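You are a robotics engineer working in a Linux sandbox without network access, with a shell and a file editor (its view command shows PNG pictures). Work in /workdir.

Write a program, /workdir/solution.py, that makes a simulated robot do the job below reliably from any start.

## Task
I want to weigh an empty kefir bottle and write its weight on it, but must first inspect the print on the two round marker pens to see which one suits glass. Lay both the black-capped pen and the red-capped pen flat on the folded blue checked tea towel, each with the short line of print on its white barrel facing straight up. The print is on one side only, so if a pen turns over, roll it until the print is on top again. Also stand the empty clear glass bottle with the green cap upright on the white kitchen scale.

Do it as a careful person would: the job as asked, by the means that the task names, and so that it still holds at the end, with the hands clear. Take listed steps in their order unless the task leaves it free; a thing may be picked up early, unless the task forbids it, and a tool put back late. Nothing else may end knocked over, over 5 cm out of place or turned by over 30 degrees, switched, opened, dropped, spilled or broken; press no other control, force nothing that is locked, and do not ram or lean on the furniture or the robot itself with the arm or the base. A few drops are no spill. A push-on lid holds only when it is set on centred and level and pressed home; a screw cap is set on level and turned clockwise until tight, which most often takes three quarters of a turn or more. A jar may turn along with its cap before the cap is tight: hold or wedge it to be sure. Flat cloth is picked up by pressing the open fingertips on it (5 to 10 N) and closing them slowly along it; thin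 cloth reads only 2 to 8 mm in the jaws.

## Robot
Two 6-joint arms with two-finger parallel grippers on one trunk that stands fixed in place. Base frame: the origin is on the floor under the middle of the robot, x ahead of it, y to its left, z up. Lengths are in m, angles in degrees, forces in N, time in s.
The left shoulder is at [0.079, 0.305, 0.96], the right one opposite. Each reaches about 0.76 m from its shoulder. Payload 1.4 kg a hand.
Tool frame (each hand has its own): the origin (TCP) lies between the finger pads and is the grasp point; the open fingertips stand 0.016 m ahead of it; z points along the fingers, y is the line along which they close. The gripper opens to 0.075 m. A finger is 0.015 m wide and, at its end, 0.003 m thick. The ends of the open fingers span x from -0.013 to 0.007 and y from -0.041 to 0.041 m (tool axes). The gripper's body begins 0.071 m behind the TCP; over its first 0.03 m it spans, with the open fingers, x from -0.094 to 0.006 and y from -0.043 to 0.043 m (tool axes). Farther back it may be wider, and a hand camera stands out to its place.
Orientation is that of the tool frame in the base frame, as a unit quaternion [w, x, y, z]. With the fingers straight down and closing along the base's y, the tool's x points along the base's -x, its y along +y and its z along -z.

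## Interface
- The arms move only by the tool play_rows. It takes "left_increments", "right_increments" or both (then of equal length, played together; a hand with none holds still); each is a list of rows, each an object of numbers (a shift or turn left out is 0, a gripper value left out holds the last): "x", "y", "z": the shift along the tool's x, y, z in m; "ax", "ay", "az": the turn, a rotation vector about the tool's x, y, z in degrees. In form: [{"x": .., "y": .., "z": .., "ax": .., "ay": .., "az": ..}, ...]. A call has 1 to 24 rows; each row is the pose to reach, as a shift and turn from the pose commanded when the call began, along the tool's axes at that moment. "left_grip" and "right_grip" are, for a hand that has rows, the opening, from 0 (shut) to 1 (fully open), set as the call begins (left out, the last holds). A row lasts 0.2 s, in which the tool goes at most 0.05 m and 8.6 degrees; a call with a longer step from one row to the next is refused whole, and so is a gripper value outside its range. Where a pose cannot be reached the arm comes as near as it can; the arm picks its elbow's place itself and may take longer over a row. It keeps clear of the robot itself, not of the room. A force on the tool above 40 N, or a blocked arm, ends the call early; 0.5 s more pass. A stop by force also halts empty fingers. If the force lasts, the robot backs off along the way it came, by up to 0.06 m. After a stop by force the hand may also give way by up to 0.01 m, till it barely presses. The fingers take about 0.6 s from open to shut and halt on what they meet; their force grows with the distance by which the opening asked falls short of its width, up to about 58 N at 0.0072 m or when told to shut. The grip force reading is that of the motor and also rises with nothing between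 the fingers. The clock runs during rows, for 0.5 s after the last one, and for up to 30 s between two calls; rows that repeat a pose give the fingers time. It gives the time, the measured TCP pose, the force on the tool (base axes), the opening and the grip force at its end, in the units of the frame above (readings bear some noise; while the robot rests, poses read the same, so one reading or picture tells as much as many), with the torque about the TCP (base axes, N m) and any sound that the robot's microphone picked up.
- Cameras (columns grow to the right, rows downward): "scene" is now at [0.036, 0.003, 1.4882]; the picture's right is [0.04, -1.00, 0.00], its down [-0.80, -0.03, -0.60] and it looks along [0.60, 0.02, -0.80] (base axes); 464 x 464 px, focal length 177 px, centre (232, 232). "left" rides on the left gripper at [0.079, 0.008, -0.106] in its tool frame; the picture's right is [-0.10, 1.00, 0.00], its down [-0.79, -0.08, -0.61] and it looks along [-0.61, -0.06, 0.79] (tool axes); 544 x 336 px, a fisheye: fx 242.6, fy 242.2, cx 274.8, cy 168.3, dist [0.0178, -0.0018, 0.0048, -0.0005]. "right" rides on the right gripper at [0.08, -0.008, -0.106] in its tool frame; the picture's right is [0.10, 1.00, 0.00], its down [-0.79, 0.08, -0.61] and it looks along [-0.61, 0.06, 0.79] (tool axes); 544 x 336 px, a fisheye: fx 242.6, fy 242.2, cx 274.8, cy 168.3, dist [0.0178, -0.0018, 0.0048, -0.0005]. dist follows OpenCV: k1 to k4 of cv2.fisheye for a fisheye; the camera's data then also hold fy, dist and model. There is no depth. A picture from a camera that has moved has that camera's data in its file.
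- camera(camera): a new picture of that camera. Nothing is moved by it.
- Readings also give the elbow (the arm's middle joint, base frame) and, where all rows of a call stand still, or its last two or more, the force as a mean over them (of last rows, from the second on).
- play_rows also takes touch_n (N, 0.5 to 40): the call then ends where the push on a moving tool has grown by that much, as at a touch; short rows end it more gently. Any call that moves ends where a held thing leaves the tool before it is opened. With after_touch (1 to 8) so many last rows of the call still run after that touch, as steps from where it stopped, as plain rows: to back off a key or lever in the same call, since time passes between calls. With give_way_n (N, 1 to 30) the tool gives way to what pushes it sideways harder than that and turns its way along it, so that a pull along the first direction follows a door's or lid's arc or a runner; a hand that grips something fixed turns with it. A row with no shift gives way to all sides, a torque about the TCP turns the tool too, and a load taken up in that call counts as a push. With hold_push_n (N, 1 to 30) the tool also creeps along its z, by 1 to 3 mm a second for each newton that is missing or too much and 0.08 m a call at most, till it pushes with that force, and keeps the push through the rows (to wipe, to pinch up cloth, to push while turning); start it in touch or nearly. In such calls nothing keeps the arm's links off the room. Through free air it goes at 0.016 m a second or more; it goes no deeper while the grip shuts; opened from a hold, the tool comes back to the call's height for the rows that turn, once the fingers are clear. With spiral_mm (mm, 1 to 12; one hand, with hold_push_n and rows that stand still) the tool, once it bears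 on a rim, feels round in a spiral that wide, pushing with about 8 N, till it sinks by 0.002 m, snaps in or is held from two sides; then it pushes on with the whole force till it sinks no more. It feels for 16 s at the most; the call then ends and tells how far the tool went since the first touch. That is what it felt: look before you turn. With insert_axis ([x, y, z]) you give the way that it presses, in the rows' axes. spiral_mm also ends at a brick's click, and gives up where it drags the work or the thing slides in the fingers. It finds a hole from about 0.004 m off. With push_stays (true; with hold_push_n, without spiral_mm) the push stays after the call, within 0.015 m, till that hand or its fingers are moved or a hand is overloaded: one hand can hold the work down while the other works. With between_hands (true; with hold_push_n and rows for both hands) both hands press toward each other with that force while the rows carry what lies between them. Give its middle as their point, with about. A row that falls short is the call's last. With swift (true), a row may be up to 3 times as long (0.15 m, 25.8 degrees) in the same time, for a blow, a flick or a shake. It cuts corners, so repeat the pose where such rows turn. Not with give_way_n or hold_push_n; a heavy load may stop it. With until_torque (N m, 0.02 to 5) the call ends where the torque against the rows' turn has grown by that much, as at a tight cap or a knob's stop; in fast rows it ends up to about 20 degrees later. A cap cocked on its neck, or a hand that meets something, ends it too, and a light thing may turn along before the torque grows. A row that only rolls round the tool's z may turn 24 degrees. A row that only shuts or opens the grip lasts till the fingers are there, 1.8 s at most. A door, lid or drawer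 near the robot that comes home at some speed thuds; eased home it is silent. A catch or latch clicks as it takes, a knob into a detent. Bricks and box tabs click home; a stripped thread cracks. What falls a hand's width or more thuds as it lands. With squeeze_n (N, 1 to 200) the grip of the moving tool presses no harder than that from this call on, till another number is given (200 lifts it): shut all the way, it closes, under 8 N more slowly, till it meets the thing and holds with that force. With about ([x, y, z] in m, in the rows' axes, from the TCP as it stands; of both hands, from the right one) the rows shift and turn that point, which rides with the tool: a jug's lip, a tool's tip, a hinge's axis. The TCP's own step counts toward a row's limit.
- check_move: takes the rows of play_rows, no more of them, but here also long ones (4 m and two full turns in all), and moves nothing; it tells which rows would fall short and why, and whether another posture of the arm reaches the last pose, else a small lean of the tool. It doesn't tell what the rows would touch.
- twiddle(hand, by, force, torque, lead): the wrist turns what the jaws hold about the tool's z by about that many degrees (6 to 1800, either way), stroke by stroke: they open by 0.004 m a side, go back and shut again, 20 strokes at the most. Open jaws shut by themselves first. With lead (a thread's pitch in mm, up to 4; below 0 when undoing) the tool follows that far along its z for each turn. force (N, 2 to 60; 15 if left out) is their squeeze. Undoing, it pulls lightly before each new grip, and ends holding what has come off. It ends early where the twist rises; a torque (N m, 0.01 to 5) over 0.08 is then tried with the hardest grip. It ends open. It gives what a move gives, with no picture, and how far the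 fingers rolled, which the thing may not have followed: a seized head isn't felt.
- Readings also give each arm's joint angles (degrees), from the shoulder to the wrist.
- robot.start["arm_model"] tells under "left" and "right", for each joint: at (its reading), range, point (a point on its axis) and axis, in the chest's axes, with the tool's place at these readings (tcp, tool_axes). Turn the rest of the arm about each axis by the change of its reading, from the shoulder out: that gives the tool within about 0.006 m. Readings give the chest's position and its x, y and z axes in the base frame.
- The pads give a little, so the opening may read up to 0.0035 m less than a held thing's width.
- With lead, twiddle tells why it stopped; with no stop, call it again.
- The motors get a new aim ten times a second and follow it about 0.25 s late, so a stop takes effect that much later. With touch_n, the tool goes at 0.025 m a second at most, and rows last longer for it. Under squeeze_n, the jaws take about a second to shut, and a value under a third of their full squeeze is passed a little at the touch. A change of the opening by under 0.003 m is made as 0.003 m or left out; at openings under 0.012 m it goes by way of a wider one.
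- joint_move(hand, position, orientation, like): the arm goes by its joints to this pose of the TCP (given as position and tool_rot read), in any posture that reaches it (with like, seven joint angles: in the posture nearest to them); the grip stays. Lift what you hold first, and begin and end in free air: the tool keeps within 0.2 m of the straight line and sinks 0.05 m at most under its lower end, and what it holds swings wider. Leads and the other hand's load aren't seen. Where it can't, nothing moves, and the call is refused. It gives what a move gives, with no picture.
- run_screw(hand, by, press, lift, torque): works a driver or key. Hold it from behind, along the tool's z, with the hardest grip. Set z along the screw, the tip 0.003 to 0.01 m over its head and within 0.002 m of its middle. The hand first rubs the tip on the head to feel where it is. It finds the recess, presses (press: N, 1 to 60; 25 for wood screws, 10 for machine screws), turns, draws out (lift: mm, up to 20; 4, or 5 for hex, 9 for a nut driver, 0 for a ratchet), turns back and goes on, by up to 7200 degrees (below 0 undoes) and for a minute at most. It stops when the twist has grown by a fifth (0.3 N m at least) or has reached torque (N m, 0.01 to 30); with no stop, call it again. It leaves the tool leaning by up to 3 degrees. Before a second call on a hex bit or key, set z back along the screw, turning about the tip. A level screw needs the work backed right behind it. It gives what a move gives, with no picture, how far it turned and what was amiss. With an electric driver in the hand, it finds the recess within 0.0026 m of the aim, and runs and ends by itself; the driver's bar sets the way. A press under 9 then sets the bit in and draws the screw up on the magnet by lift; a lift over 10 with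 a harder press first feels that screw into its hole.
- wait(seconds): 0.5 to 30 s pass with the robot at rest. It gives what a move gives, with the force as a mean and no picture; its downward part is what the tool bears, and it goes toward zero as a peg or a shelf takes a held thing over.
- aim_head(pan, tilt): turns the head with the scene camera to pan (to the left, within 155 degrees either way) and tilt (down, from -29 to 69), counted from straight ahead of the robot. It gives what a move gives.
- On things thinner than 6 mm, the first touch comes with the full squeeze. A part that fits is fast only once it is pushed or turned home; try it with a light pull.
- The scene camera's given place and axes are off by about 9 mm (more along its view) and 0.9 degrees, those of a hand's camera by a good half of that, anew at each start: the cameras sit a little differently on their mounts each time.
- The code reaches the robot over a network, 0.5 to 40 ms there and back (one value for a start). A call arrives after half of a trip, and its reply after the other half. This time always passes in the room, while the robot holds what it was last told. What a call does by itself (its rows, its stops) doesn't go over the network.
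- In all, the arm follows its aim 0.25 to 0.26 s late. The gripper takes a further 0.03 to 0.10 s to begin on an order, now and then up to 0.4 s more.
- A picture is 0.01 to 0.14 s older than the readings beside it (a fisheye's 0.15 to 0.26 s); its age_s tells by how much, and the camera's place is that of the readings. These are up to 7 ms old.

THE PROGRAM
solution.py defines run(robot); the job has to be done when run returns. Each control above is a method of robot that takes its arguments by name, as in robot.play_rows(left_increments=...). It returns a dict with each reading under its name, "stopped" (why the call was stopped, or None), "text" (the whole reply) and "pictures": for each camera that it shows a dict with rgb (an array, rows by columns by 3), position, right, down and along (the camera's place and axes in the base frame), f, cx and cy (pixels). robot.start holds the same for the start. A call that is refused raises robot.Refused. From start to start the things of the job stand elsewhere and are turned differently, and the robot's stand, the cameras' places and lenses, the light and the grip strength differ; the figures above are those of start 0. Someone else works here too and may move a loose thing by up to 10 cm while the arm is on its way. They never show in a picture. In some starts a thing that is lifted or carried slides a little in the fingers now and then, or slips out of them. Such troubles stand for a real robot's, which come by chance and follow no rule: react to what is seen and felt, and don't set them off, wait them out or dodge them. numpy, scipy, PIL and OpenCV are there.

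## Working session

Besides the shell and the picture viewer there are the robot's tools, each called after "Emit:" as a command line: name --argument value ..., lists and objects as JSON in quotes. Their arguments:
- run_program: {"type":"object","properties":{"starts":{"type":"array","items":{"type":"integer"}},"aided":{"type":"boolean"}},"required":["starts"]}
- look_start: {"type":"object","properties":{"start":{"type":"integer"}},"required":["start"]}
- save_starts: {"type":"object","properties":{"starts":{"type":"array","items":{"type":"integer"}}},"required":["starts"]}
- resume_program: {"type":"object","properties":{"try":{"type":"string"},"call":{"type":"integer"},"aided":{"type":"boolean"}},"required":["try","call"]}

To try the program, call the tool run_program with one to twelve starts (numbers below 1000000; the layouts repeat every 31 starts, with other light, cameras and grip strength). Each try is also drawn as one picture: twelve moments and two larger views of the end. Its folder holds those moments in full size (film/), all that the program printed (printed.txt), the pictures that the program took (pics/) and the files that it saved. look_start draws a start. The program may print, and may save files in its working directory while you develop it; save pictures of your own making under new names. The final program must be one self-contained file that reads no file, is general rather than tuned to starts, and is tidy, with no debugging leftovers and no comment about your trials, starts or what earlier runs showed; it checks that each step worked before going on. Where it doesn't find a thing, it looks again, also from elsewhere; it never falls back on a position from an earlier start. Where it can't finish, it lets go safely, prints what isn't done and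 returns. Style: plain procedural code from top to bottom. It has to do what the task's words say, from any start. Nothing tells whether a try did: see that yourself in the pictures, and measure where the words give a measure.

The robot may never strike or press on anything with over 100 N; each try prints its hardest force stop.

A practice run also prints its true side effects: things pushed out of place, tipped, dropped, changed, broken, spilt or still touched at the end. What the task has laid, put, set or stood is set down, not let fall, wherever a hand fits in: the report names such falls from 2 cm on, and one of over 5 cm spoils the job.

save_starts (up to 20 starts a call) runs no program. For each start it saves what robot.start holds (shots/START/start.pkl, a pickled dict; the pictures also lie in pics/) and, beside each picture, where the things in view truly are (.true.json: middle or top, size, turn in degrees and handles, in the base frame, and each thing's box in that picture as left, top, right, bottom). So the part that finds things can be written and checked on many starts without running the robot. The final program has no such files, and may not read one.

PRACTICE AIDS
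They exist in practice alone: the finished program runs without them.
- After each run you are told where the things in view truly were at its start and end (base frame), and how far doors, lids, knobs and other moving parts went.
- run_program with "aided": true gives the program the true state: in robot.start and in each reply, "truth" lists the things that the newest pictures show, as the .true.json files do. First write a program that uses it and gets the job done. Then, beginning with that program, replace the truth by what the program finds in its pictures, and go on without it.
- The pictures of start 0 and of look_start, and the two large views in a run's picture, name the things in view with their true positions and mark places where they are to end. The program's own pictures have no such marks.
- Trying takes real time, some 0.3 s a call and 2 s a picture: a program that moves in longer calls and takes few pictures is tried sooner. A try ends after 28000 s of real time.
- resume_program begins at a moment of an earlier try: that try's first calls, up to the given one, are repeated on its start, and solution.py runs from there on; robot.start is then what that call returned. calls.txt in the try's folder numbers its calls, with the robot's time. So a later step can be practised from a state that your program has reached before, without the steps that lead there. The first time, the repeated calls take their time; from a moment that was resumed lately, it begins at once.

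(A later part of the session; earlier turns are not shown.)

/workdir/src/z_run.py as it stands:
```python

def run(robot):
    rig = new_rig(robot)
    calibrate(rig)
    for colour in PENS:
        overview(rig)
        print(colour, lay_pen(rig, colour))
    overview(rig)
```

```bash
cd /workdir && ls && cat build.sh && cat src/a_head.py && cat src/b_vision.py
```

```text
__pycache__
build.sh
dev
grid.py
mont.py
off.py
pics
rep.py
runs
shots
solution.py
src
start0
t1.py
t10.py
t2.py
t3.py
t4.py
t5.py
t6.py
t7.py
t8.py
t9.py
tab.py
v
#!/bin/bash
# ./build.sh [runfile]  : development build
cd /workdir; cat src/[a-y]_*.py ${1:-src/z_run.py} dev/harness.py > solution.py; python3 -m py_compile solution.py
"""Lays two marker pens on a tea towel, print up, and stands a glass bottle on a kitchen scale.

The head camera's picture of the speckled counter serves as a map.  Each hand picture is matched
to that map, which tells where the soft arm truly is, and the fingers in the picture tell how the
camera sits on the hand.  Lengths are in metres and angles in degrees.  A pose is a pair of a
position and a rotation matrix.
"""
import cv2
import numpy as np
from scipy.optimize import least_squares
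from scipy.spatial.transform import Rotation

# The robot
HANDS = ('left', 'right')
OUTWARD = {'left': 1, 'right': -1}
ARM_BASE = {'left': np.array([0.06, 0.3, 0.96]), 'right': np.array([0.06, -0.3, 0.96])}
SHOULDER_OUT, UPPER_ARM, FOREARM, WRIST = 0.02, 0.264, 0.2522, 0.074
ELBOW_STRAIGHT = 13.75
TOOL_OFFSET = np.array([0.044, 0.0, 0.1665])
JOINT_LOW = np.array([-100.0, -40.0, 20.0, -87.0, -87.0, -117.0])
JOINT_HIGH = np.array([100.0, 110.0, 150.0, 87.0, 87.0, 117.0])
FULL_OPENING = 0.075
FINGERTIP = np.array([0.003, 0.0, 0.016])
# A finger in the tool frame: along z, its thickness and the x of its pad's flared edge.
FINGER_Z = np.array([-0.040, -0.032, -0.024, -0.016, -0.008, 0.0, 0.008, 0.016])
FINGER_THICKNESS = np.array([0.0192, 0.016, 0.0125, 0.009, 0.0061, 0.005, 0.0038, 0.0024])
FINGER_FLARE = np.array([-0.0543, -0.0462, -0.0378, -0.0308, -0.0247, -0.0178, -0.0092, 0.0006])
# Balls (x, y, z, radius) in the tool frame that cover the hand; the last one is its camera.
HAND_BALLS = np.array([
    [-0.010, 0.020, -0.010, 0.024], [-0.010, -0.020, -0.010, 0.024],
    [-0.040, 0.025, -0.052, 0.030], [-0.040, -0.025, -0.052, 0.030],
    [-0.074, 0.030, -0.085, 0.028], [-0.074, -0.030, -0.085, 0.028],
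    [-0.012, 0.030, -0.075, 0.028], [-0.012, -0.030, -0.075, 0.028],
    [-0.052, 0.0, -0.120, 0.045], [-0.044, 0.0, -0.166, 0.042],
    [0.035, 0.0, -0.118, 0.015], [0.087, 0.0, -0.115, 0.020]])

# The things
PENS = ('black', 'red')
COUNTER_Z = 0.91
TOWEL_SIZE, TOWEL_HEIGHT = (0.161, 0.161), 0.0165
SCALE_SIZE, SCALE_HEIGHT, PAN_OFFSET = (0.22, 0.17), 0.018, 0.018
PEN_HALF, PEN_RADIUS = 0.0675, 0.0087
BARREL_FROM, BARREL_TO, BARREL_RADIUS = -0.060, 0.019, 0.0083
PRINT_FROM, PRINT_TO = -0.030, -0.010
BOTTLE_RADIUS, BOTTLE_HEIGHT = 0.033, 0.229
CAP_RADIUS, CAP_LENGTH, CAP_HEIGHT = 0.018, 0.016, 0.221
GRANITE_COLOUR = np.array([0.725, 0.625, 0.465])

# The map of the counter
CELL = 0.002
MAP_ORIGIN = np.array([0.2, -0.8])
MAP_XY = MAP_ORIGIN + CELL * np.moveaxis(np.mgrid[:400, :800], 0, -1)

UP = np.array([0.0, 0.0, 1.0])


# ---------------------------------------------------------------- geometry

def unit(v):
    return v / (np.linalg.norm(v, axis=-1, keepdims=True) + 1e-12)


def wrap(angle):
    return (angle + 180.0) % 360.0 - 180.0


def turn(axis, angle):
    """Rotation matrices about the axis with this index, for one angle or an array of them."""
    a = np.radians(np.asarray(angle, float))
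    i, j = (axis + 1) % 3, (axis + 2) % 3
    matrix = np.zeros(a.shape + (3, 3))
    matrix[..., axis, axis] = 1.0
    matrix[..., i, i] = matrix[..., j, j] = np.cos(a)
    matrix[..., j, i], matrix[..., i, j] = np.sin(a), -np.sin(a)
    return matrix


def from_rotvec(vector):
    return Rotation.from_rotvec(vector, degrees=True).as_matrix()


def to_rotvec(matrix):
    return Rotation.from_matrix(matrix).as_rotvec(degrees=True)


def apply(matrix, vector):
    return np.einsum('...ij,...j->...i', matrix, vector)


def heading_vector(heading):
    return turn(2, heading)[..., 0]


def heading_of(vector):
    return np.degrees(np.arctan2(vector[..., 1], vector[..., 0]))


def at_height(place, z):
    place = np.asarray(place, float)
    return np.concatenate([place[..., :2], np.full(place.shape[:-1] + (1,), z)], -1)


def flat_distance(a, b):
    return np.linalg.norm(a[..., :2] - b[..., :2], axis=-1)


def hand_axes(heading, tilt, lean=0.0):
    """Fingers down, then tilted ahead toward the heading, then leaned about the heading."""
    return turn(2, heading) @ turn(0, lean) @ turn(1, 180.0 - np.asarray(tilt, float))


def inside_by(slab, points):
    """How far points lie within the outline of the towel or scale (below 0: outside)."""
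    local = (points[..., :2] - slab['centre'][:2]) @ turn(2, slab['heading'])[:2, :2]
    return np.min(np.array(slab['size']) / 2 - np.abs(local), axis=-1)


def pen_points(centre, heading, count=7):
    along = np.linspace(-PEN_HALF, PEN_HALF, count)[:, None]
    return centre[..., None, :] + along * heading_vector(heading)[..., None, :]


# ---------------------------------------------------------------- kinematics

def joints_for(hand, position, axes):
    """Joint angles for poses; the elbow comes out straight where a pose is too far."""
    wrist = position - apply(axes, TOOL_OFFSET) - ARM_BASE[hand]
    swing = heading_of(wrist)
    local = turn(2, -swing) @ axes
    pitch = np.arctan2(local[..., 0, 2], local[..., 2, 2]) % (2 * np.pi)
    sideways = np.arcsin(np.clip(local[..., 1, 2], -1, 1))
    roll = np.arctan2(local[..., 1, 0], local[..., 1, 1])
    out = np.hypot(wrist[..., 0], wrist[..., 1]) - SHOULDER_OUT - WRIST * np.sin(pitch)
    up = wrist[..., 2] - WRIST * np.cos(pitch)
    cosine = (out ** 2 + up ** 2 - UPPER_ARM ** 2 - FOREARM ** 2) / (2 * UPPER_ARM * FOREARM)
    bend = np.arccos(np.clip(cosine, -1, 1))
    shoulder = np.arctan2(out, up) - np.arctan2(FOREARM * np.sin(bend),
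                                                UPPER_ARM + FOREARM * np.cos(bend))
    angles = [np.radians(swing), shoulder, bend, pitch - shoulder - bend, sideways, roll]
    return np.degrees(np.stack(angles, -1)) + [0, 0, ELBOW_STRAIGHT, -ELBOW_STRAIGHT, 0, 0]


def arm_chain(hand, joints):
    """The shoulder, the elbow and the two wrist points, and the axes of the last wrist link."""
    swing = turn(2, joints[..., 0])
    points = [ARM_BASE[hand] + SHOULDER_OUT * swing[..., 0]]
    slopes = np.cumsum(joints[..., 1:4], -1) - [0, ELBOW_STRAIGHT, 0]
    for i, length in enumerate((UPPER_ARM, FOREARM, WRIST)):
        link = swing @ turn(1, slopes[..., i])
        points.append(points[-1] + length * link[..., 2])
    return points, link


def pose_for(hand, joints):
    points, link = arm_chain(hand, joints)
    axes = link @ turn(0, -joints[..., 4]) @ turn(2, joints[..., 5])
    return points[-1] + apply(axes, TOOL_OFFSET), axes


def joint_margin(hand, position, axes):
    """Degrees that are left to the nearest joint limit (below 0: out of reach)."""
    joints = joints_for(hand, position, axes)
    return np.minimum(joints - JOINT_LOW, JOINT_HIGH - joints).min(-1)


def arm_balls(hand, position, axes):
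    """Middles and radii of balls that cover the hand and the arm."""
    (shoulder, elbow, wrist, hub), link = arm_chain(hand, joints_for(hand, position, axes))
    arm = [hub + 0.065 * link[..., 0], wrist + 0.04 * link[..., 0]]
    arm += [wrist + share * (elbow - wrist) for share in np.linspace(0, 1, 6)]
    arm += [elbow + share * (shoulder - elbow) for share in (0.2, 0.4, 0.6, 0.8)]
    on_hand = position[..., None, :] + apply(axes[..., None, :, :], HAND_BALLS[:, :3])
    radii = np.r_[HAND_BALLS[:, 3], np.full(len(arm), 0.04)]
    return np.concatenate([on_hand, np.stack(arm, -2)], -2), radii


# ---------------------------------------------------------------- pictures

def fisheye_radius(view, angle):
    return angle * np.polyval(np.r_[view['dist'][::-1], 1.0], angle ** 2)


def project(view, points):
    local = (points - view['place']) @ view['axes']
    if view['dist'] is None:
        factor = 1.0 / np.maximum(local[..., 2], 1e-6)
    else:
        radius = np.hypot(local[..., 0], local[..., 1]) + 1e-12
        factor = fisheye_radius(view, np.minimum(np.arctan2(radius, local[..., 2]), 2.0)) / radius
    return view['centre'] + view['focal'] * local[..., :2] * factor[..., None]


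def ray_through(view, pixel):
    flat = (pixel - view['centre']) / view['focal']
    if view['dist'] is None:
        return view['axes'] @ unit(np.r_[flat, 1.0])
    angles = np.linspace(0.0, 1.6, 200)
    angle = np.interp(np.linalg.norm(flat), fisheye_radius(view, angles), angles)
    return view['axes'] @ np.r_[np.sin(angle) * unit(flat), np.cos(angle)]


def sample(image, pixels):
    return cv2.remap(image, np.clip(pixels, -9, 9999).astype(np.float32), None, cv2.INTER_LINEAR)


def blur(image, sigma):
    return cv2.GaussianBlur(image.astype(np.float32), (0, 0), sigma)


def morph(mask, operation, width):
    kernel = cv2.getStructuringElement(cv2.MORPH_ELLIPSE, (width, width))
    return cv2.morphologyEx(mask.astype(np.float32), operation, kernel)


def ramp(value, zero, one):
    return np.clip((value - zero) / (one - zero), 0.0, 1.0)


def colour_classes(image):
    """For each colour that matters, how well each pixel fits it (0 to 1)."""
    r, g, b = image[..., 0], image[..., 1], image[..., 2]
    yellowness, redness = (r - b) / (r + b + 0.1), (r - g) / (r + g + 0.1)
    return {
        'granite': (ramp(yellowness, 0.09, 0.14) * ramp(redness, 0.25, 0.18)
                    * ramp(redness, -0.04, 0.0) * ramp(r, 0.18, 0.26)),
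        'white': ramp(np.abs(yellowness), 0.16, 0.07) * ramp(image.min(-1), 0.32, 0.5),
        'black': ramp(image.max(-1), 0.45, 0.3) * ramp(np.abs(r - b), 0.15, 0.07),
        'red': ramp(redness, 0.17, 0.3) * ramp(r, 0.2, 0.35),
        'blue': ramp(yellowness, -0.06, -0.16) * ramp(b - g, 0.0, 0.05),
        'green': ramp((g - np.maximum(r, b)) / (g + 0.1), 0.03, 0.17)}


def from_above(view, z, steepness=0.2):
    """The picture as it lies on the level plane at z, in the map's cells, and where it holds."""
    points = at_height(MAP_XY, z)
    pixels = project(view, points)
    drop = (view['place'][2] - z) / np.linalg.norm(points - view['place'], axis=-1)
    seen = (sample(view['clear'], pixels) > 0.99) & (drop > steepness)
    return sample(view['image'], pixels), seen.astype(np.float32)


def map_value(layer, points):
    cells = np.round((points[..., :2] - MAP_ORIGIN) / CELL).astype(int)
    cells = np.clip(cells, 0, np.array(layer.shape) - 1)
    return layer[cells[..., 0], cells[..., 1]]


def unhidden_pixels(rig, name, view):
    """A mask of the pixels that show the room, not the robot or the rim of the lens."""
    clear = np.ones(view['image'].shape[:2], np.float32)
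    for hand in HANDS:
        position, axes = true_pose(rig, hand)
        if hand == name:
            gap = rig['now'][hand + '_opening'] / 2 - 0.001
            parts = [[(x, y, z) for x in (0.008, -0.094) for y in (-0.05, 0.0, 0.05)
                      for z in (-0.058, -0.11)]]
            for side in (-1, 1):
                parts.append([(x, side * (gap + y), z) for x, y, z in (
                    (0.008, 0.0, 0.017), (0.008, 0.004, 0.017), (-0.002, 0.0, 0.017),
                    (0.008, 0.026, -0.06), (0.008, 0.01, -0.08), (-0.09, 0.0, -0.07))])
            for part in parts:
                corners = project(view, position + np.array(part) @ axes.T).astype(np.int32)
                cv2.fillConvexPoly(clear, cv2.convexHull(corners), 0.0)
            rows, columns = np.indices(clear.shape)
            from_centre = np.hypot(columns - view['centre'][0], rows - view['centre'][1])
            clear[from_centre > 1.09 * view['focal'][0]] = 0.0
            continue
        ball = unit(np.mgrid[-1:2, -1:2, -1:2].reshape(3, -1).T)
        for middle, radius in zip(*arm_balls(hand, position, axes)):
            if (middle - view['place']) @ view['axes'][:, 2] > radius + 0.02:
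                corners = project(view, middle + (radius + 0.01) * ball).astype(np.int32)
                cv2.fillConvexPoly(clear, cv2.convexHull(corners), 0.0)
    return clear


def make_view(rig, name, picture):
    """A picture in balanced colours, with the best known place of its camera."""
    place = np.array(picture['position'], float)
    axes = np.array([picture['right'], picture['down'], picture['along']], float).T
    axes = from_rotvec(to_rotvec(axes))
    if name == 'scene':
        place, axes = rig['mount'].setdefault(name, (place, axes))
    else:
        position, tool = read_pose(rig, name)
        mount = rig['mount'].setdefault(name, (tool.T @ (place - position), tool.T @ axes))
        position, tool = true_pose(rig, name)
        place, axes = position + tool @ mount[0], tool @ mount[1]
    gain = rig['gain'].get(name, 1 / 255)
    view = {'place': place, 'axes': axes, 'dist': picture.get('dist'),
            'focal': np.array([picture['f'], picture.get('fy', picture['f'])]),
            'centre': np.array([picture['cx'], picture['cy']]) - 0.5,
            'image': np.minimum(picture['rgb'] * gain, 255 * np.min(gain)).astype(np.float32)}
    view['clear'] = unhidden_pixels(rig, name, view)
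    return view


def balance_colours(rig, name, picture):
    """Sets the camera's gains so that the counter has its usual colour and white is 1."""
    rig['gain'][name] = 1.0
    image, seen = from_above(make_view(rig, name, picture), COUNTER_Z, 0.3)
    middle = (np.abs(MAP_XY[..., 0] - 0.63) < 0.22) & (np.abs(MAP_XY[..., 1]) < 0.6)
    colours = image[middle & (seen > 0)]
    gain = GRANITE_COLOUR / np.median(colours, 0)
    granite = colour_classes(colours * gain)['granite'] > 0.5
    rig['gain'][name] = GRANITE_COLOUR / np.median(colours[granite], 0)


def fit_outline(image, clear, outline, spread, reaches):
    """Fits the parameters of a model to the edges of a shape that is brighter than its ground.

    outline(parameters) gives pixels on the edge, pixels a little farther along it and pixels
    inside.  spread tells how far each parameter is expected to be from 0, and reaches how many
    pixels are searched in each round.  Returns the parameters and the share of edges that fit.
    """
    spread = np.r_[spread, 0.5]
    values = np.zeros(len(spread))
    for reach in reaches:
        edge, ahead, inside = outline(values[:-1])
        inward = unit(ahead - edge) @ np.array([[0.0, 1.0], [-1.0, 0.0]])
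        inward *= np.sign(((inside - edge) * inward).sum(1))[:, None]
        steps = np.arange(-reach, reach + 0.01, 0.2)
        probes = edge[:, None] + steps[:, None] * inward[:, None]
        rise = sample(image, probes + inward[:, None]) - sample(image, probes - inward[:, None])
        rise *= sample(clear, probes + 2 * inward[:, None]) > 0.99
        best = (rise * (1 - 0.3 * (steps / reach) ** 4)).argmax(1)
        found = edge + steps[best, None] * inward
        weight = ramp(rise[np.arange(len(best)), best], 0.02, 0.1)

        def misses(trial):
            blur_bias = trial[-1]
            return ((outline(trial[:-1])[0] - found) * inward).sum(1) + blur_bias
< truncated lines 361-384 >
...er(z), inner(z + 0.002), outer(z))]
        end = np.tile([0.007, side * (opening / 2 + 0.0012), 0.016], (3, 1))
        rows.append((end, end + [0.0, 0.001, 0.0], end - [0.0, 0.0, 0.005]))
    return np.concatenate([np.array(row) for row in rows], 1)


def calibrate_mount(rig, hand, picture):
    """Finds from the outline of the fingers how the camera sits on the hand."""
    view = make_view(rig, hand, picture)
    place, axes = rig['mount'][hand]
    darkness = 1.0 - np.sqrt(blur(view['image'][..., 0], 0.7))
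    edges = finger_edges(rig['now'][hand + '_opening'])

    def outline(values):
        return project(dict(view, place=place + values[:3], axes=from_rotvec(values[3:]) @ axes),
                       edges)

    edge, ahead, inside = outline(np.zeros(6))
    inward = unit(ahead - edge) @ np.array([[0.0, 1.0], [-1.0, 0.0]])
    inward *= 3 * np.sign(((inside - edge) * inward).sum(1))[:, None]
    shifts = np.mgrid[-15:16, -15:16, -7:8].reshape(3, -1).T * [0.0015, 0.0015, 0.004] @ axes.T
    pixels = project(dict(view, place=place, axes=axes), edges[0] - shifts[:, None])
    contrast = sample(darkness, pixels + inward) - sample(darkness, pixels - inward)
    place = place + shifts[np.minimum(contrast, 0.25).sum(1).argmax()]
    values, fitting = fit_outline(darkness, np.ones_like(darkness), outline,
                                  [0.01, 0.01, 0.01, 0.4, 0.4, 0.4], (6, 3, 2))
    note('mount', hand, (place + values[:3] - rig['mount'][hand][0]) * 1e3, values[3:], fitting)  # DEV
    if fitting > 0.7:
        rig['mount'][hand] = (place + values[:3], from_rotvec(values[3:]) @ axes)
    return fitting > 0.7


def speckles(view, softness):
    """The counter's pattern from above, freed of light and shade, and where it is seen."""
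    image, seen = from_above(view, COUNTER_Z, 0.24)
    granite = colour_classes(blur(image, 1.5))['granite'] > 0.5
    mask = morph(morph(granite, cv2.MORPH_CLOSE, 5) * seen, cv2.MORPH_ERODE, 5)
    grey = np.log(image[..., :2].mean(-1) + 0.08) * mask
    fine, coarse = (blur(grey, sigma) / (blur(mask, sigma) + 1e-4) for sigma in (softness, 5.0))
    return (fine - coarse) * mask, mask


def match_speckles(rig, view, reach, stride):
    """Pairs of camera-frame rays and the places on the map that they show."""
    pattern, mask = speckles(view, 1.2)
    half = 11
    wide = half + reach
    filled = cv2.blur(mask, (2 * half + 1, 2 * half + 1))[wide:-wide:stride, wide:-wide:stride]
    seen_at, found_at = [], []
    for i, j in np.argwhere(filled > 0.7) * stride + wide:
        score = cv2.matchTemplate(rig['map'][i - wide:i + wide + 1, j - wide:j + wide + 1],
                                  pattern[i - half:i + half + 1, j - half:j + half + 1],
                                  cv2.TM_CCORR_NORMED)
        a, b = np.unravel_index(score.argmax(), score.shape)
        if 0.5 < score[a, b] < 0.999 and 0 < min(a, b) and max(a, b) < 2 * reach:
            before = np.array([score[a - 1, b], score[a, b - 1]])
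            after = np.array([score[a + 1, b], score[a, b + 1]])
            between = (before - after) / (2 * (before + after - 2 * score[a, b]) - 1e-9)
            seen_at.append(MAP_XY[i, j])
            found_at.append(MAP_XY[i, j] + CELL * (np.array([a, b]) + between - reach))
    if len(seen_at) < 15:
        return None
    seen_at, found_at = np.array(seen_at), np.array(found_at)
    agree = cv2.findHomography(seen_at / CELL, found_at / CELL, cv2.RANSAC, 1.0)[1]
    if agree is None or agree.sum() < max(15, 0.25 * len(seen_at)):
        return None
    agree = agree.ravel() > 0
    rays = (at_height(seen_at[agree], COUNTER_Z) - view['place']) @ view['axes']
    return rays, at_height(found_at[agree], COUNTER_Z)


def on_counter(place, axes, rays):
    directions = rays @ axes.T
    return (place + directions * ((COUNTER_Z - place[2]) / directions[:, 2:]))[:, :2]


def locate_hand(rig, hand, view):
    """Matches a hand's view to the map and notes how far the arm's reading is off."""
    first = view
    spread = np.array([0.01, 0.01, 0.01, 1.5, 1.5, 1.5])
    for reach, stride in ((28, 9), (5, 6), (3, 6)):
        matches = match_speckles(rig, view, reach, stride)
        if matches is None:
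            if reach > 5:
                continue
            note('locate failed', hand)  # DEV
            return dict(first, matches=None)

        def moved(values):
            return first['place'] + values[:3], from_rotvec(values[3:]) @ first['axes']

        def misses(values):
            gaps = on_counter(*moved(values), matches[0]) - matches[1][:, :2]
            return np.r_[gaps.ravel() / 0.001, values / spread]

        place, axes = moved(least_squares(misses, np.zeros(6), x_scale=spread, loss='soft_l1').x)
        view = dict(view, place=place, axes=axes, matches=matches)
    position, tool = read_pose(rig, hand)
    true_tool = view['axes'] @ rig['mount'][hand][1].T
    true_position = view['place'] - true_tool @ rig['mount'][hand][0]
    rig['error'][hand] = (true_position - position, tool.T @ true_tool)
    note('locate', hand, len(matches[0]), rig['error'][hand][0] * 1e3, to_rotvec(rig['error'][hand][1]))  # DEV
    return view


def level_head_camera(rig, views):
    """Corrects the slant of the head camera so that its map agrees with the hands' views."""
    place, axes = rig['mount']['scene']

    def misses(values):
        head = from_rotvec([values[0], values[1], 0.0]) @ axes
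        gaps = [values[:2]]
        for view, change in zip(views, values[2:].reshape(-1, 6)):
            rays, points = view['matches']
            seen = on_counter(view['place'] + 0.01 * change[:3],
                              from_rotvec(change[3:]) @ view['axes'], rays)
            local = (at_height(seen, COUNTER_Z) - place) @ head
            gaps.append((unit(local) - unit((points - place) @ axes)).ravel() / 0.001)
        return np.concatenate(gaps)

    values = least_squares(misses, np.zeros(2 + 6 * len(views)), loss='soft_l1').x
    note('level', values[:2])  # DEV
    rig['mount']['scene'] = (place, from_rotvec([values[0], values[1], 0.0]) @ axes)


# ---------------------------------------------------------------- finding things

def best_placement(layers, headings, score_of, near, reach):
    """Tries a pattern at all cells near a place and all headings: score, place and heading.

    score_of gets a function that gives a layer's mean over a box (from, to along the heading,
    from, to across it) for each cell.
    """
    half = int((reach + 0.12) / CELL)
    offsets = CELL * np.moveaxis(np.mgrid[-half:half + 1, -half:half + 1], 0, -1)
    in_reach = np.linalg.norm(offsets, axis=-1) <= reach
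    best = (-np.inf, None, None)
    for heading in headings:
        places = near[:2] + offsets @ turn(2, heading)[:2, :2].T
        cells = ((places - MAP_ORIGIN) / CELL)[..., ::-1].astype(np.float32)
        turned = {name: cv2.remap(layer.astype(np.float32), cells, None, cv2.INTER_LINEAR)
                  for name, layer in layers.items()}

        def box(name, x0, x1, y0, y1):
            size = [2 * int(span / CELL / 2) + 1 for span in (y1 - y0, x1 - x0)]
            shift = [-round((low + high) / 2 / CELL) for low, high in ((x0, x1), (y0, y1))]
            return np.roll(cv2.blur(turned[name], size), shift, (0, 1))

        score = np.where(in_reach, blur(score_of(box), 1.0), -1.0)
        cell = np.unravel_index(score.argmax(), score.shape)
        if score[cell] > best[0]:
            best = (float(score[cell]), places[cell], float(heading))
    return best


def find_slab(views, kind, near=np.array([0.55, 0.0]), reach=0.48):
    """The towel or the scale, from views that may each show only a part of it."""
    size, height = (TOWEL_SIZE, TOWEL_HEIGHT) if kind == 'towel' else (SCALE_SIZE, SCALE_HEIGHT)
    evidence, marks = 0.0, 0.0
    for view in views:
        image, seen = from_above(view, COUNTER_Z + height * (0.55 if kind == 'towel' else 0.8), 0.3)
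        classes = colour_classes(blur(image, 0.7))
        if kind == 'towel':
            own = morph(classes['blue'] * seen, cv2.MORPH_DILATE, 15) * (1 - classes['granite']) * seen
        else:
            plain = morph(classes['white'] * (1 - classes['blue']), cv2.MORPH_OPEN, 7)
            own = plain * seen
            marks = marks + ramp(image[..., 0], 0.7, 0.4) * seen
        evidence = evidence + own - classes['granite'] * seen * (1 - own)
    layers = {'own': np.clip(evidence, -1, 1)}

    def score_of(box):
        x, y = size[0] / 2, size[1] / 2
        rims = (box('own', -x - 0.012, x + 0.012, -y - 0.012, y + 0.012)
                + box('own', -x - 0.006, x + 0.006, -y - 0.006, y + 0.006))
        return 0.6 * box('own', -x, x, -y, y) + 0.2 * rims

    _, place, heading = best_placement(layers, range(0, 90 if kind == 'towel' else 180, 10),
                                       score_of, near, reach)
    score, place, heading = best_placement(layers, heading + np.arange(-8, 9), score_of, place, 0.02)
    note('slab', kind, score, place, heading)  # DEV
    if score < 0.5:
        return None
    slab = {'centre': at_height(place, COUNTER_Z + height), 'heading': heading, 'size': size}
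    if kind == 'scale':
        ahead = heading_vector(heading)
        on_top = inside_by(slab, MAP_XY) > 0.012
        display_side = np.sign((marks * on_top * ((MAP_XY - place) @ ahead[:2])).sum())
        slab['pan'] = slab['centre'] - display_side * PAN_OFFSET * ahead
    return slab


def spot_pen(view, colour, z, near, reach):
    """The rough place of a pen whose axis lies at height z: a white bar with a coloured end."""
    image, seen = from_above(view, z)
    classes = colour_classes(image)
    layers = {'white': classes['white'] * seen, 'cap': classes[colour] * seen,
              'other': np.maximum(classes['granite'], classes['blue']) * seen}

    def score_of(box):
        barrel = np.minimum(box('white', -0.052, -0.020, -0.004, 0.004),
                            box('white', -0.020, 0.012, -0.004, 0.004))
        cap = box('cap', 0.026, 0.062, -0.004, 0.004)
        beside_cap = np.maximum(box('cap', 0.026, 0.062, 0.018, 0.024),
                                box('cap', 0.026, 0.062, -0.024, -0.018))
        beside_cap = np.maximum(beside_cap, box('cap', 0.090, 0.100, -0.004, 0.004))
        beside_barrel = np.minimum(box('white', -0.05, 0.01, 0.018, 0.024),
                                   box('white', -0.05, 0.01, -0.024, -0.018))
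        fill = box('white', -0.06, 0.019, -0.008, 0.008) + box('cap', 0.019, 0.067, -0.008, 0.008)
        return (0.6 * np.minimum(barrel, cap - beside_cap) + 0.2 * fill - 0.25 * beside_barrel
                - 0.2 * box('other', -PEN_HALF, PEN_HALF, -0.008, 0.008))

    _, place, heading = best_placement(layers, range(0, 360, 8), score_of, near, reach)
    score, place, heading = best_placement(layers, heading + np.arange(-6, 7), score_of, place, 0.01)
    note('spot', colour, score, place, heading)  # DEV
    if score < 0.45:
        return None
    return {'centre': at_height(place, z), 'heading': heading}


def barrel_edges(eye, centre, axis, stretch):
    """Points on the outline of a pen's white barrel, farther along it, and inside it."""
    to_eye = eye - centre - ((eye - centre) @ axis) * axis
    front, side = unit(to_eye), np.cross(axis, unit(to_eye))
    radius = stretch * BARREL_RADIUS
    limb = np.arccos(radius / np.linalg.norm(to_eye))
    line, arc = np.linspace(BARREL_FROM + 0.004, BARREL_TO - 0.004, 30), np.linspace(-1, 1, 10)
    along = np.r_[line, line, np.full(10, BARREL_FROM), np.full(10, BARREL_TO)]
    around = np.r_[np.full(30, -limb), np.full(30, limb), arc, arc]
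    on_line = np.arange(80) < 60

    def surface(s, a):
        return (centre + stretch * s[:, None] * axis
                + radius * (np.cos(a)[:, None] * front + np.sin(a)[:, None] * side))

    return np.array([surface(along, around),
                     surface(along + 0.001 * on_line, around + 0.05 * ~on_line),
                     surface(np.where(on_line, along, -0.02), around * ~on_line)])


def fit_barrel(view, centre, axes, spread):
    """Refines a pen's pose (x toward its cap): middle, axis, apparent size and share that fits.

    spread: of the shifts along its axes, of its turns about y and z, and of its size.
    """
    def placed(values):
        axis = axes @ from_rotvec([0.0, values[3], values[4]])[:, 0]
        return centre + axes @ values[:3], axis, 1.0 + values[5]

    def outline(values):
        return project(view, barrel_edges(view['place'], *placed(values)))

    whiteness = blur(view['image'].min(-1), 0.7)
    values, fitting = fit_outline(whiteness, view['clear'], outline, spread, (8, 5, 3, 2))
    return placed(values) + (fitting,)


def print_roll(view, centre, axis):
    """The angle about the pen's axis from straight up to its print, or None if none shows."""
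    top = unit(UP - axis[2] * axis)
    side = np.cross(axis, top)
    to_eye = view['place'] - centre
    facing = np.degrees(np.arctan2(to_eye @ side, to_eye @ top))
    angles = facing + np.arange(-66.0, 67.0, 2.0)
    along = np.arange(BARREL_FROM + 0.006, BARREL_TO - 0.005, 0.001)
    rim = np.outer(np.cos(np.radians(angles)), top) + np.outer(np.sin(np.radians(angles)), side)
    pixels = project(view, centre + along[:, None] * axis + BARREL_RADIUS * rim[:, None])
    shade = np.log(sample(np.ascontiguousarray(view['image'][..., 1]), pixels) + 0.05)
    printed = (along > PRINT_FROM) & (along < PRINT_TO)
    blank = (along < PRINT_FROM - 0.006) | (along > PRINT_TO + 0.006)
    slope, level = np.polyfit(along[blank], shade[:, blank].T, 1)
    ink = level + slope * along[printed].mean() - shade[:, printed].mean(1)
    ink = blur((ink - np.percentile(ink, 30))[:, None], 1.5).ravel()
    peak = ink.argmax()
    weight = np.maximum(ink - 0.4 * ink[peak], 0.0) * (np.abs(angles - angles[peak]) < 28)
    note('ink', ink[peak], angles[peak], facing)  # DEV
    if ink[peak] < 0.09:
        return None
    return float(wrap(weight @ angles / weight.sum()))


def green_blobs(view):
    """For each compact green patch: the ray to it and its distance, were it the bottle's cap."""
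    green = colour_classes(blur(view['image'], 0.6))['green']
    count, labels, stats, middles = cv2.connectedComponentsWithStats((green > 0.5).astype(np.uint8))
    blobs = []
    for label in range(1, count):
        area = stats[label, cv2.CC_STAT_AREA]
        if area < 12:
            continue
        pixels = np.argwhere(labels == label)[:, ::-1].astype(np.float32)
        sides = np.array(cv2.minAreaRect(pixels)[1]) + 1
        if area < 0.6 * sides.prod() or sides.max() > 3.2 * sides.min():
            continue
        ray = ray_through(view, middles[label])
        rim = np.array([ray_through(view, p) for p in cv2.convexHull(pixels)[:, 0]])
        width = np.ptp(rim @ unit(np.cross(ray, UP))) + 1 / view['focal'][0]
        blobs.append({'ray': ray, 'distance': 2 * CAP_RADIUS / width})
    return blobs
```

```bash
cd /workdir && cat src/c_motion.py && cat src/d_survey.py
```

```text
# ---------------------------------------------------------------- moving

def read_pose(rig, hand):
    w, x, y, z = rig['now'][hand + '_tool_rot']
    return np.array(rig['now'][hand + '_position']), Rotation.from_quat([x, y, z, w]).as_matrix()


def true_pose(rig, hand):
    (position, axes), (shift, twist) = read_pose(rig, hand), rig['error'][hand]
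    return position + shift, axes @ twist


def new_rig(robot):
    rig = {'robot': robot, 'now': robot.start, 'mount': {}, 'gain': {}, 'things': {},
           'error': {hand: (np.zeros(3), np.eye(3)) for hand in HANDS}}
    rig['aim'] = {hand: read_pose(rig, hand) for hand in HANDS}
    return rig


def as_read(rig, hand, position, axes):
    """What the arm reads when it truly is at this pose."""
    shift, twist = rig['error'][hand]
    return position - shift, axes @ twist.T


def within_limits(hand, position, axes):
    """The pose itself, or a near one that the joints allow."""
    return pose_for(hand, np.clip(joints_for(hand, position, axes), JOINT_LOW, JOINT_HIGH))


def look(rig, name):
    """A new view from a camera; that of a hand also renews where the hand truly is."""
    view = make_view(rig, name, rig['robot'].camera(camera=name)['pictures'][name])
    return view if name == 'scene' else locate_hand(rig, name, view)


def play(rig, hand, poses, opening=None, **options):
    """Plays commanded poses, one to a row.  Returns False if the robot stopped on the way."""
    if opening is not None:
        options[hand + '_grip'] = float(np.clip(opening / FULL_OPENING, 0.0, 1.0))
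    for first in range(0, len(poses), 24):
        origin, frame = rig['aim'][hand]
        part = poses[first:first + 24]
        rows = [dict(zip(('x', 'y', 'z', 'ax', 'ay', 'az'),
                         np.r_[frame.T @ (position - origin), to_rotvec(frame.T @ axes)].tolist()))
                for position, axes in part]
        reply = rig['now'] = rig['robot'].play_rows(**{hand + '_increments': rows}, **options)
        if reply['stopped'] or any(key.startswith(hand + ' hand out of reach') for key in reply):
            note('STOPPED', reply['stopped'], [(k, v) for k, v in reply.items() if 'reach' in k])  # DEV
            rig['aim'][hand] = read_pose(rig, hand)
            return False
        rig['aim'][hand] = part[-1]
    return True


def set_jaws(rig, hand, opening, **options):
    return play(rig, hand, [rig['aim'][hand]], opening, **options)


def path_between(hand, start, goal, speed):
    """Poses at 0.2 s intervals: on a straight line where the arm allows, else joint by joint."""
    twist = to_rotvec(start[1].T @ goal[1])
    seconds = max(np.linalg.norm(goal[0] - start[0]) / speed,
                  np.linalg.norm(twist) / min(32.0, 500 * speed))
    count = int(np.ceil(seconds * 1.3 / 0.2)) + 1
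    while True:
        even = np.linspace(0.0, 1.0, count + 1)[:, None]
        share = even - 0.3 * np.sin(2 * np.pi * even) / (2 * np.pi)
        positions = start[0] + share * (goal[0] - start[0])
        axes = start[1] @ from_rotvec(share * twist)
        if joint_margin(hand, positions[1:], axes[1:]).min() < -1.0:
            ends = joints_for(hand, *start), joints_for(hand, *goal)
            positions, axes = pose_for(hand, ends[0] + share * (ends[1] - ends[0]))
        positions[1:], axes[1:] = within_limits(hand, positions[1:], axes[1:])
        shifts = np.linalg.norm(np.diff(positions, axis=0), axis=1)
        turns = np.linalg.norm(to_rotvec(axes[:-1].transpose(0, 2, 1) @ axes[1:]), axis=1)
        if (shifts.max() < 0.048 and turns.max() < 8.0) or count > 200:
            return list(zip(positions[1:], axes[1:]))
        count += 2


def path_through(rig, hand, goals, speed):
    """Commanded poses that lead the hand truly through the goals."""
    poses = [rig['aim'][hand]]
    for goal in goals:
        poses += path_between(hand, poses[-1], within_limits(hand, *as_read(rig, hand, *goal)), speed)
    return poses[1:]


def move(rig, hand, goals, speed=0.06, opening=None):
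    return play(rig, hand, path_through(rig, hand, goals, speed), opening)


def bottle_gap(rig, hand, position, axes):
    """The room between the arm at a true pose and the standing bottle."""
    bottle = rig['things'].get('bottle')
    if bottle is None:
        return np.ones(position.shape[:-1])
    middles, radii = arm_balls(hand, position, axes)
    height = middles[..., 2] - bottle['foot'][2]
    girth = np.interp(height - 0.5 * radii, [0.14, 0.2], [BOTTLE_RADIUS, CAP_RADIUS])
    beside = np.maximum(flat_distance(middles, bottle['foot']) - girth, 0.0)
    return (np.hypot(beside, np.maximum(height - BOTTLE_HEIGHT, 0.0)) - radii).min(-1)


def drawn_back(hand, pose, distance):
    """The pose, shifted level toward the arm's base but not closer to it than 0.27 m."""
    out = at_height(pose[0] - ARM_BASE[hand], 0.0)
    return pose[0] - unit(out) * np.clip(np.linalg.norm(out) - 0.27, 0.0, distance), pose[1]


def travel(rig, hand, goal, speed=0.18, opening=None):
    """Goes to a pose through free air, swinging in toward the robot if the bottle is in the way."""
    start = true_pose(rig, hand)
    best_gap, best_path = -np.inf, None
    enough = min(0.04, bottle_gap(rig, hand, *start), bottle_gap(rig, hand, *goal)) - 0.004
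    for distance in (0.0, 0.04, 0.08, 0.14, 0.25):
        detour = [drawn_back(hand, pose, distance) for pose in (start, goal)] if distance else []
        path = path_through(rig, hand, detour + [goal], speed)
        positions, axes = map(np.array, zip(*path))
        gap = bottle_gap(rig, hand, positions + rig['error'][hand][0], axes).min()
        if gap > best_gap + 0.002:
            best_gap, best_path = gap, path
        if gap >= enough:
            break
    note('travel', hand, goal[0], 'gap', best_gap, 'detour', distance)  # DEV
    return play(rig, hand, best_path, opening)


def nudge(rig, hand, goal, speed=0.03):
    """Shifts the command by what the hand still lacks, so that the joints' lag is made up."""
    aim, now, wanted = rig['aim'][hand], read_pose(rig, hand), as_read(rig, hand, *goal)
    lag = np.clip(aim[0] - now[0], -0.012, 0.012)
    twist = np.clip(to_rotvec(now[1].T @ aim[1]), -3.0, 3.0)
    target = within_limits(hand, wanted[0] + lag, wanted[1] @ from_rotvec(twist))
    return play(rig, hand, path_between(hand, aim, target, speed))


def settle(rig, hand, goal, across=0.001, height=0.002, tries=6):
    """Nudges the hand until it is at the goal, across its jaws and in height, within bounds."""
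    for _ in range(tries):
        position, axes = true_pose(rig, hand)
        miss = goal[0] - position
        note('  settle', miss @ axes[:, 1] * 1e3, miss * 1e3, to_rotvec(axes.T @ goal[1]))  # DEV
        if (abs(miss @ axes[:, 1]) < across and abs(miss[2]) < height
                and np.linalg.norm(miss) < 0.006 and np.linalg.norm(to_rotvec(axes.T @ goal[1])) < 2):
            break
        if not nudge(rig, hand, goal):
            return False
    return True


def rise(rig, hand, z, speed=0.08):
    """Takes the hand straight up to at least this height."""
    position, axes = true_pose(rig, hand)
    return position[2] > z - 0.008 or move(rig, hand, [(at_height(position, z), axes)], speed)


def park(rig, hand):
    """Takes the hand out to the side, clear of the counter and of the head camera's view."""
    heading = 50.0 * OUTWARD[hand]
    goal = (at_height(ARM_BASE[hand] + 0.29 * heading_vector(heading), COUNTER_Z + 0.14),
            hand_axes(heading, 15.0))
    for _ in range(3):
        if np.linalg.norm(true_pose(rig, hand)[0] - goal[0]) < 0.05:
            return
        rise(rig, hand, COUNTER_Z + 0.085, 0.12)
        travel(rig, hand, goal, 0.2)


# ---------------------------------------------------------------- keeping track of the things

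def surface_under(rig, points):
    """The height of the counter, the towel or the scale at these places."""
    z = np.full(points.shape[:-1], COUNTER_Z)
    for kind in ('towel', 'scale'):
        slab = rig['things'].get(kind)
        if slab is not None:
            z = np.where(inside_by(slab, points) > 0, slab['centre'][2], z)
    return z


def find_pen(rig, view, colour, near=np.array([0.55, 0.0]), reach=0.6):
    """The rough place of a pen, on whatever it lies."""
    pen = spot_pen(view, colour, float(surface_under(rig, near)) + PEN_RADIUS, near, reach)
    if pen is not None:
        z = float(surface_under(rig, pen['centre'])) + PEN_RADIUS
        if abs(z - pen['centre'][2]) > 0.002:
            pen = spot_pen(view, colour, z, pen['centre'], 0.05)
    return pen


def measure_pen(rig, view, pen, size_spread=0.003):
    """The exact pose of a pen in a close view, with the roll of its print."""
    ground = surface_under(rig, pen_points(pen['centre'], pen['heading']))
    level = np.ptp(ground) < 0.002
    spread = [0.006, 0.004, 0.0008 if level else 0.01, 0.5 if level else 10.0, 4.0, size_spread]
    centre, axis, stretch, fitting = fit_barrel(view, pen['centre'], turn(2, pen['heading']), spread)
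    roll = print_roll(view, centre, axis)
    note('pen', centre, heading_of(axis), 'pitch', np.degrees(axis[2]), 'stretch', stretch, 'fit', fitting, 'roll', roll)  # DEV
    if fitting < 0.45:
        return None
    return {'centre': centre, 'heading': float(heading_of(axis)), 'axis': axis, 'stretch': stretch,
            'roll': roll}


def see_pen(rig, view, colour, near, reach):
    pen = find_pen(rig, view, colour, near, reach)
    return pen and measure_pen(rig, view, pen)


def find_standing_bottle(rig, view):
    """The bottle from its cap: a green patch of the right size, with nothing white around it."""
    white = colour_classes(view['image'])['white']
    best_cost, bottle = 1.0, None
    for blob in green_blobs(view):
        for floor in (COUNTER_Z + SCALE_HEIGHT, COUNTER_Z):
            distance = (floor + CAP_HEIGHT - view['place'][2]) / min(blob['ray'][2], -0.01)
            foot = at_height(view['place'] + distance * blob['ray'], floor)
            if surface_under(rig, foot) > COUNTER_Z:
                break
        ring = foot + CAP_HEIGHT * UP + 0.04 * heading_vector(np.arange(0, 360, 20)) @ view['axes'].T
        cost = (2.5 * abs(np.log(blob['distance'] / distance))
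                + 0.4 * sample(white, project(view, ring[None])).mean()
                + 5 * max(0.0, abs(foot[1]) - 0.35) + 5 * max(0.0, foot[0] - 0.85))
        note('cap', foot, cost)  # DEV
        if cost < best_cost:
            best_cost, bottle = cost, {'foot': foot}
    return bottle


def overview(rig):
    """Parks both hands and finds everything anew in the head camera's picture."""
    for hand in HANDS:
        park(rig, hand)
    view = look(rig, 'scene')
    things = rig['things']
    for kind in ('towel', 'scale'):
        things[kind] = find_slab([view], kind)
    for colour in PENS:
        things[colour] = find_pen(rig, view, colour)
    things['bottle'] = find_standing_bottle(rig, view)
    granite, seen = from_above(view, COUNTER_Z)
    rig['bare'] = morph(colour_classes(blur(granite, 2.0))['granite'] * seen > 0.3, cv2.MORPH_CLOSE, 5)


def viewing_pose(hand, place, short=0.05, height=0.085):
    """A pose from which the hand's camera looks down on a place."""
    out = at_height(place - ARM_BASE[hand], 0.0)
    distance = np.clip(np.linalg.norm(out) - short, 0.36, 0.5)
    return (at_height(ARM_BASE[hand] + distance * unit(out), COUNTER_Z + height),
            hand_axes(heading_of(out), np.interp(distance, [0.4, 0.5], [10.0, 22.0])))


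def calibrate(rig):
    """Makes the map and finds how the three cameras truly sit.  Returns False if it cannot."""
    robot = rig['robot']
    for hand in HANDS:
        park(rig, hand)
    overhead = robot.camera(camera='scene')['pictures']['scene']
    balance_colours(rig, 'scene', overhead)
    scene = make_view(rig, 'scene', overhead)
    rig['map'] = speckles(scene, 0.5)[0]
    overview(rig)
    views, pens = {}, {}
    for hand, colour in (('left', 'red'), ('right', 'black')):
        places = [ARM_BASE[hand] + [0.48, -inward * OUTWARD[hand], 0.0] for inward in (0.2, -0.1)]
        if rig['things'][colour] is not None:
            places.insert(0, rig['things'][colour]['centre'])
        for place in places:
            travel(rig, hand, viewing_pose(hand, place), opening=FULL_OPENING)
            set_jaws(rig, hand, FULL_OPENING)
            picture = robot.camera(camera=hand)['pictures'][hand]
            balance_colours(rig, hand, picture)
            if calibrate_mount(rig, hand, picture):
                view = locate_hand(rig, hand, make_view(rig, hand, picture))
                if view['matches'] is not None:
                    views[hand], pens[hand] = view, (colour, place, rig['now'])
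                    break
        else:
            return False
        park(rig, hand)
    level_head_camera(rig, list(views.values()))
    place, axes = rig['mount']['scene']
    rig['map'] = speckles(dict(scene, axes=axes), 0.5)[0]
    sizes = []
    for hand, (colour, near, readings) in pens.items():
        view = views[hand] = locate_hand(dict(rig, now=readings), hand, views[hand])
        pen = find_pen(rig, view, colour, near, 0.13)
        pen = pen and measure_pen(rig, view, pen, 0.03)
        if pen is not None:
            sizes.append(pen['stretch'])
    size = np.mean(sizes) if sizes else 1.0
    place = at_height(place, COUNTER_Z + (place[2] - COUNTER_Z) / size)
    rig['mount']['scene'] = (place, axes)
    rig['map'] = speckles(dict(scene, place=place, axes=axes), 0.5)[0]
    for hand, (_, _, readings) in pens.items():
        locate_hand(dict(rig, now=readings), hand, views[hand])
    return True
```

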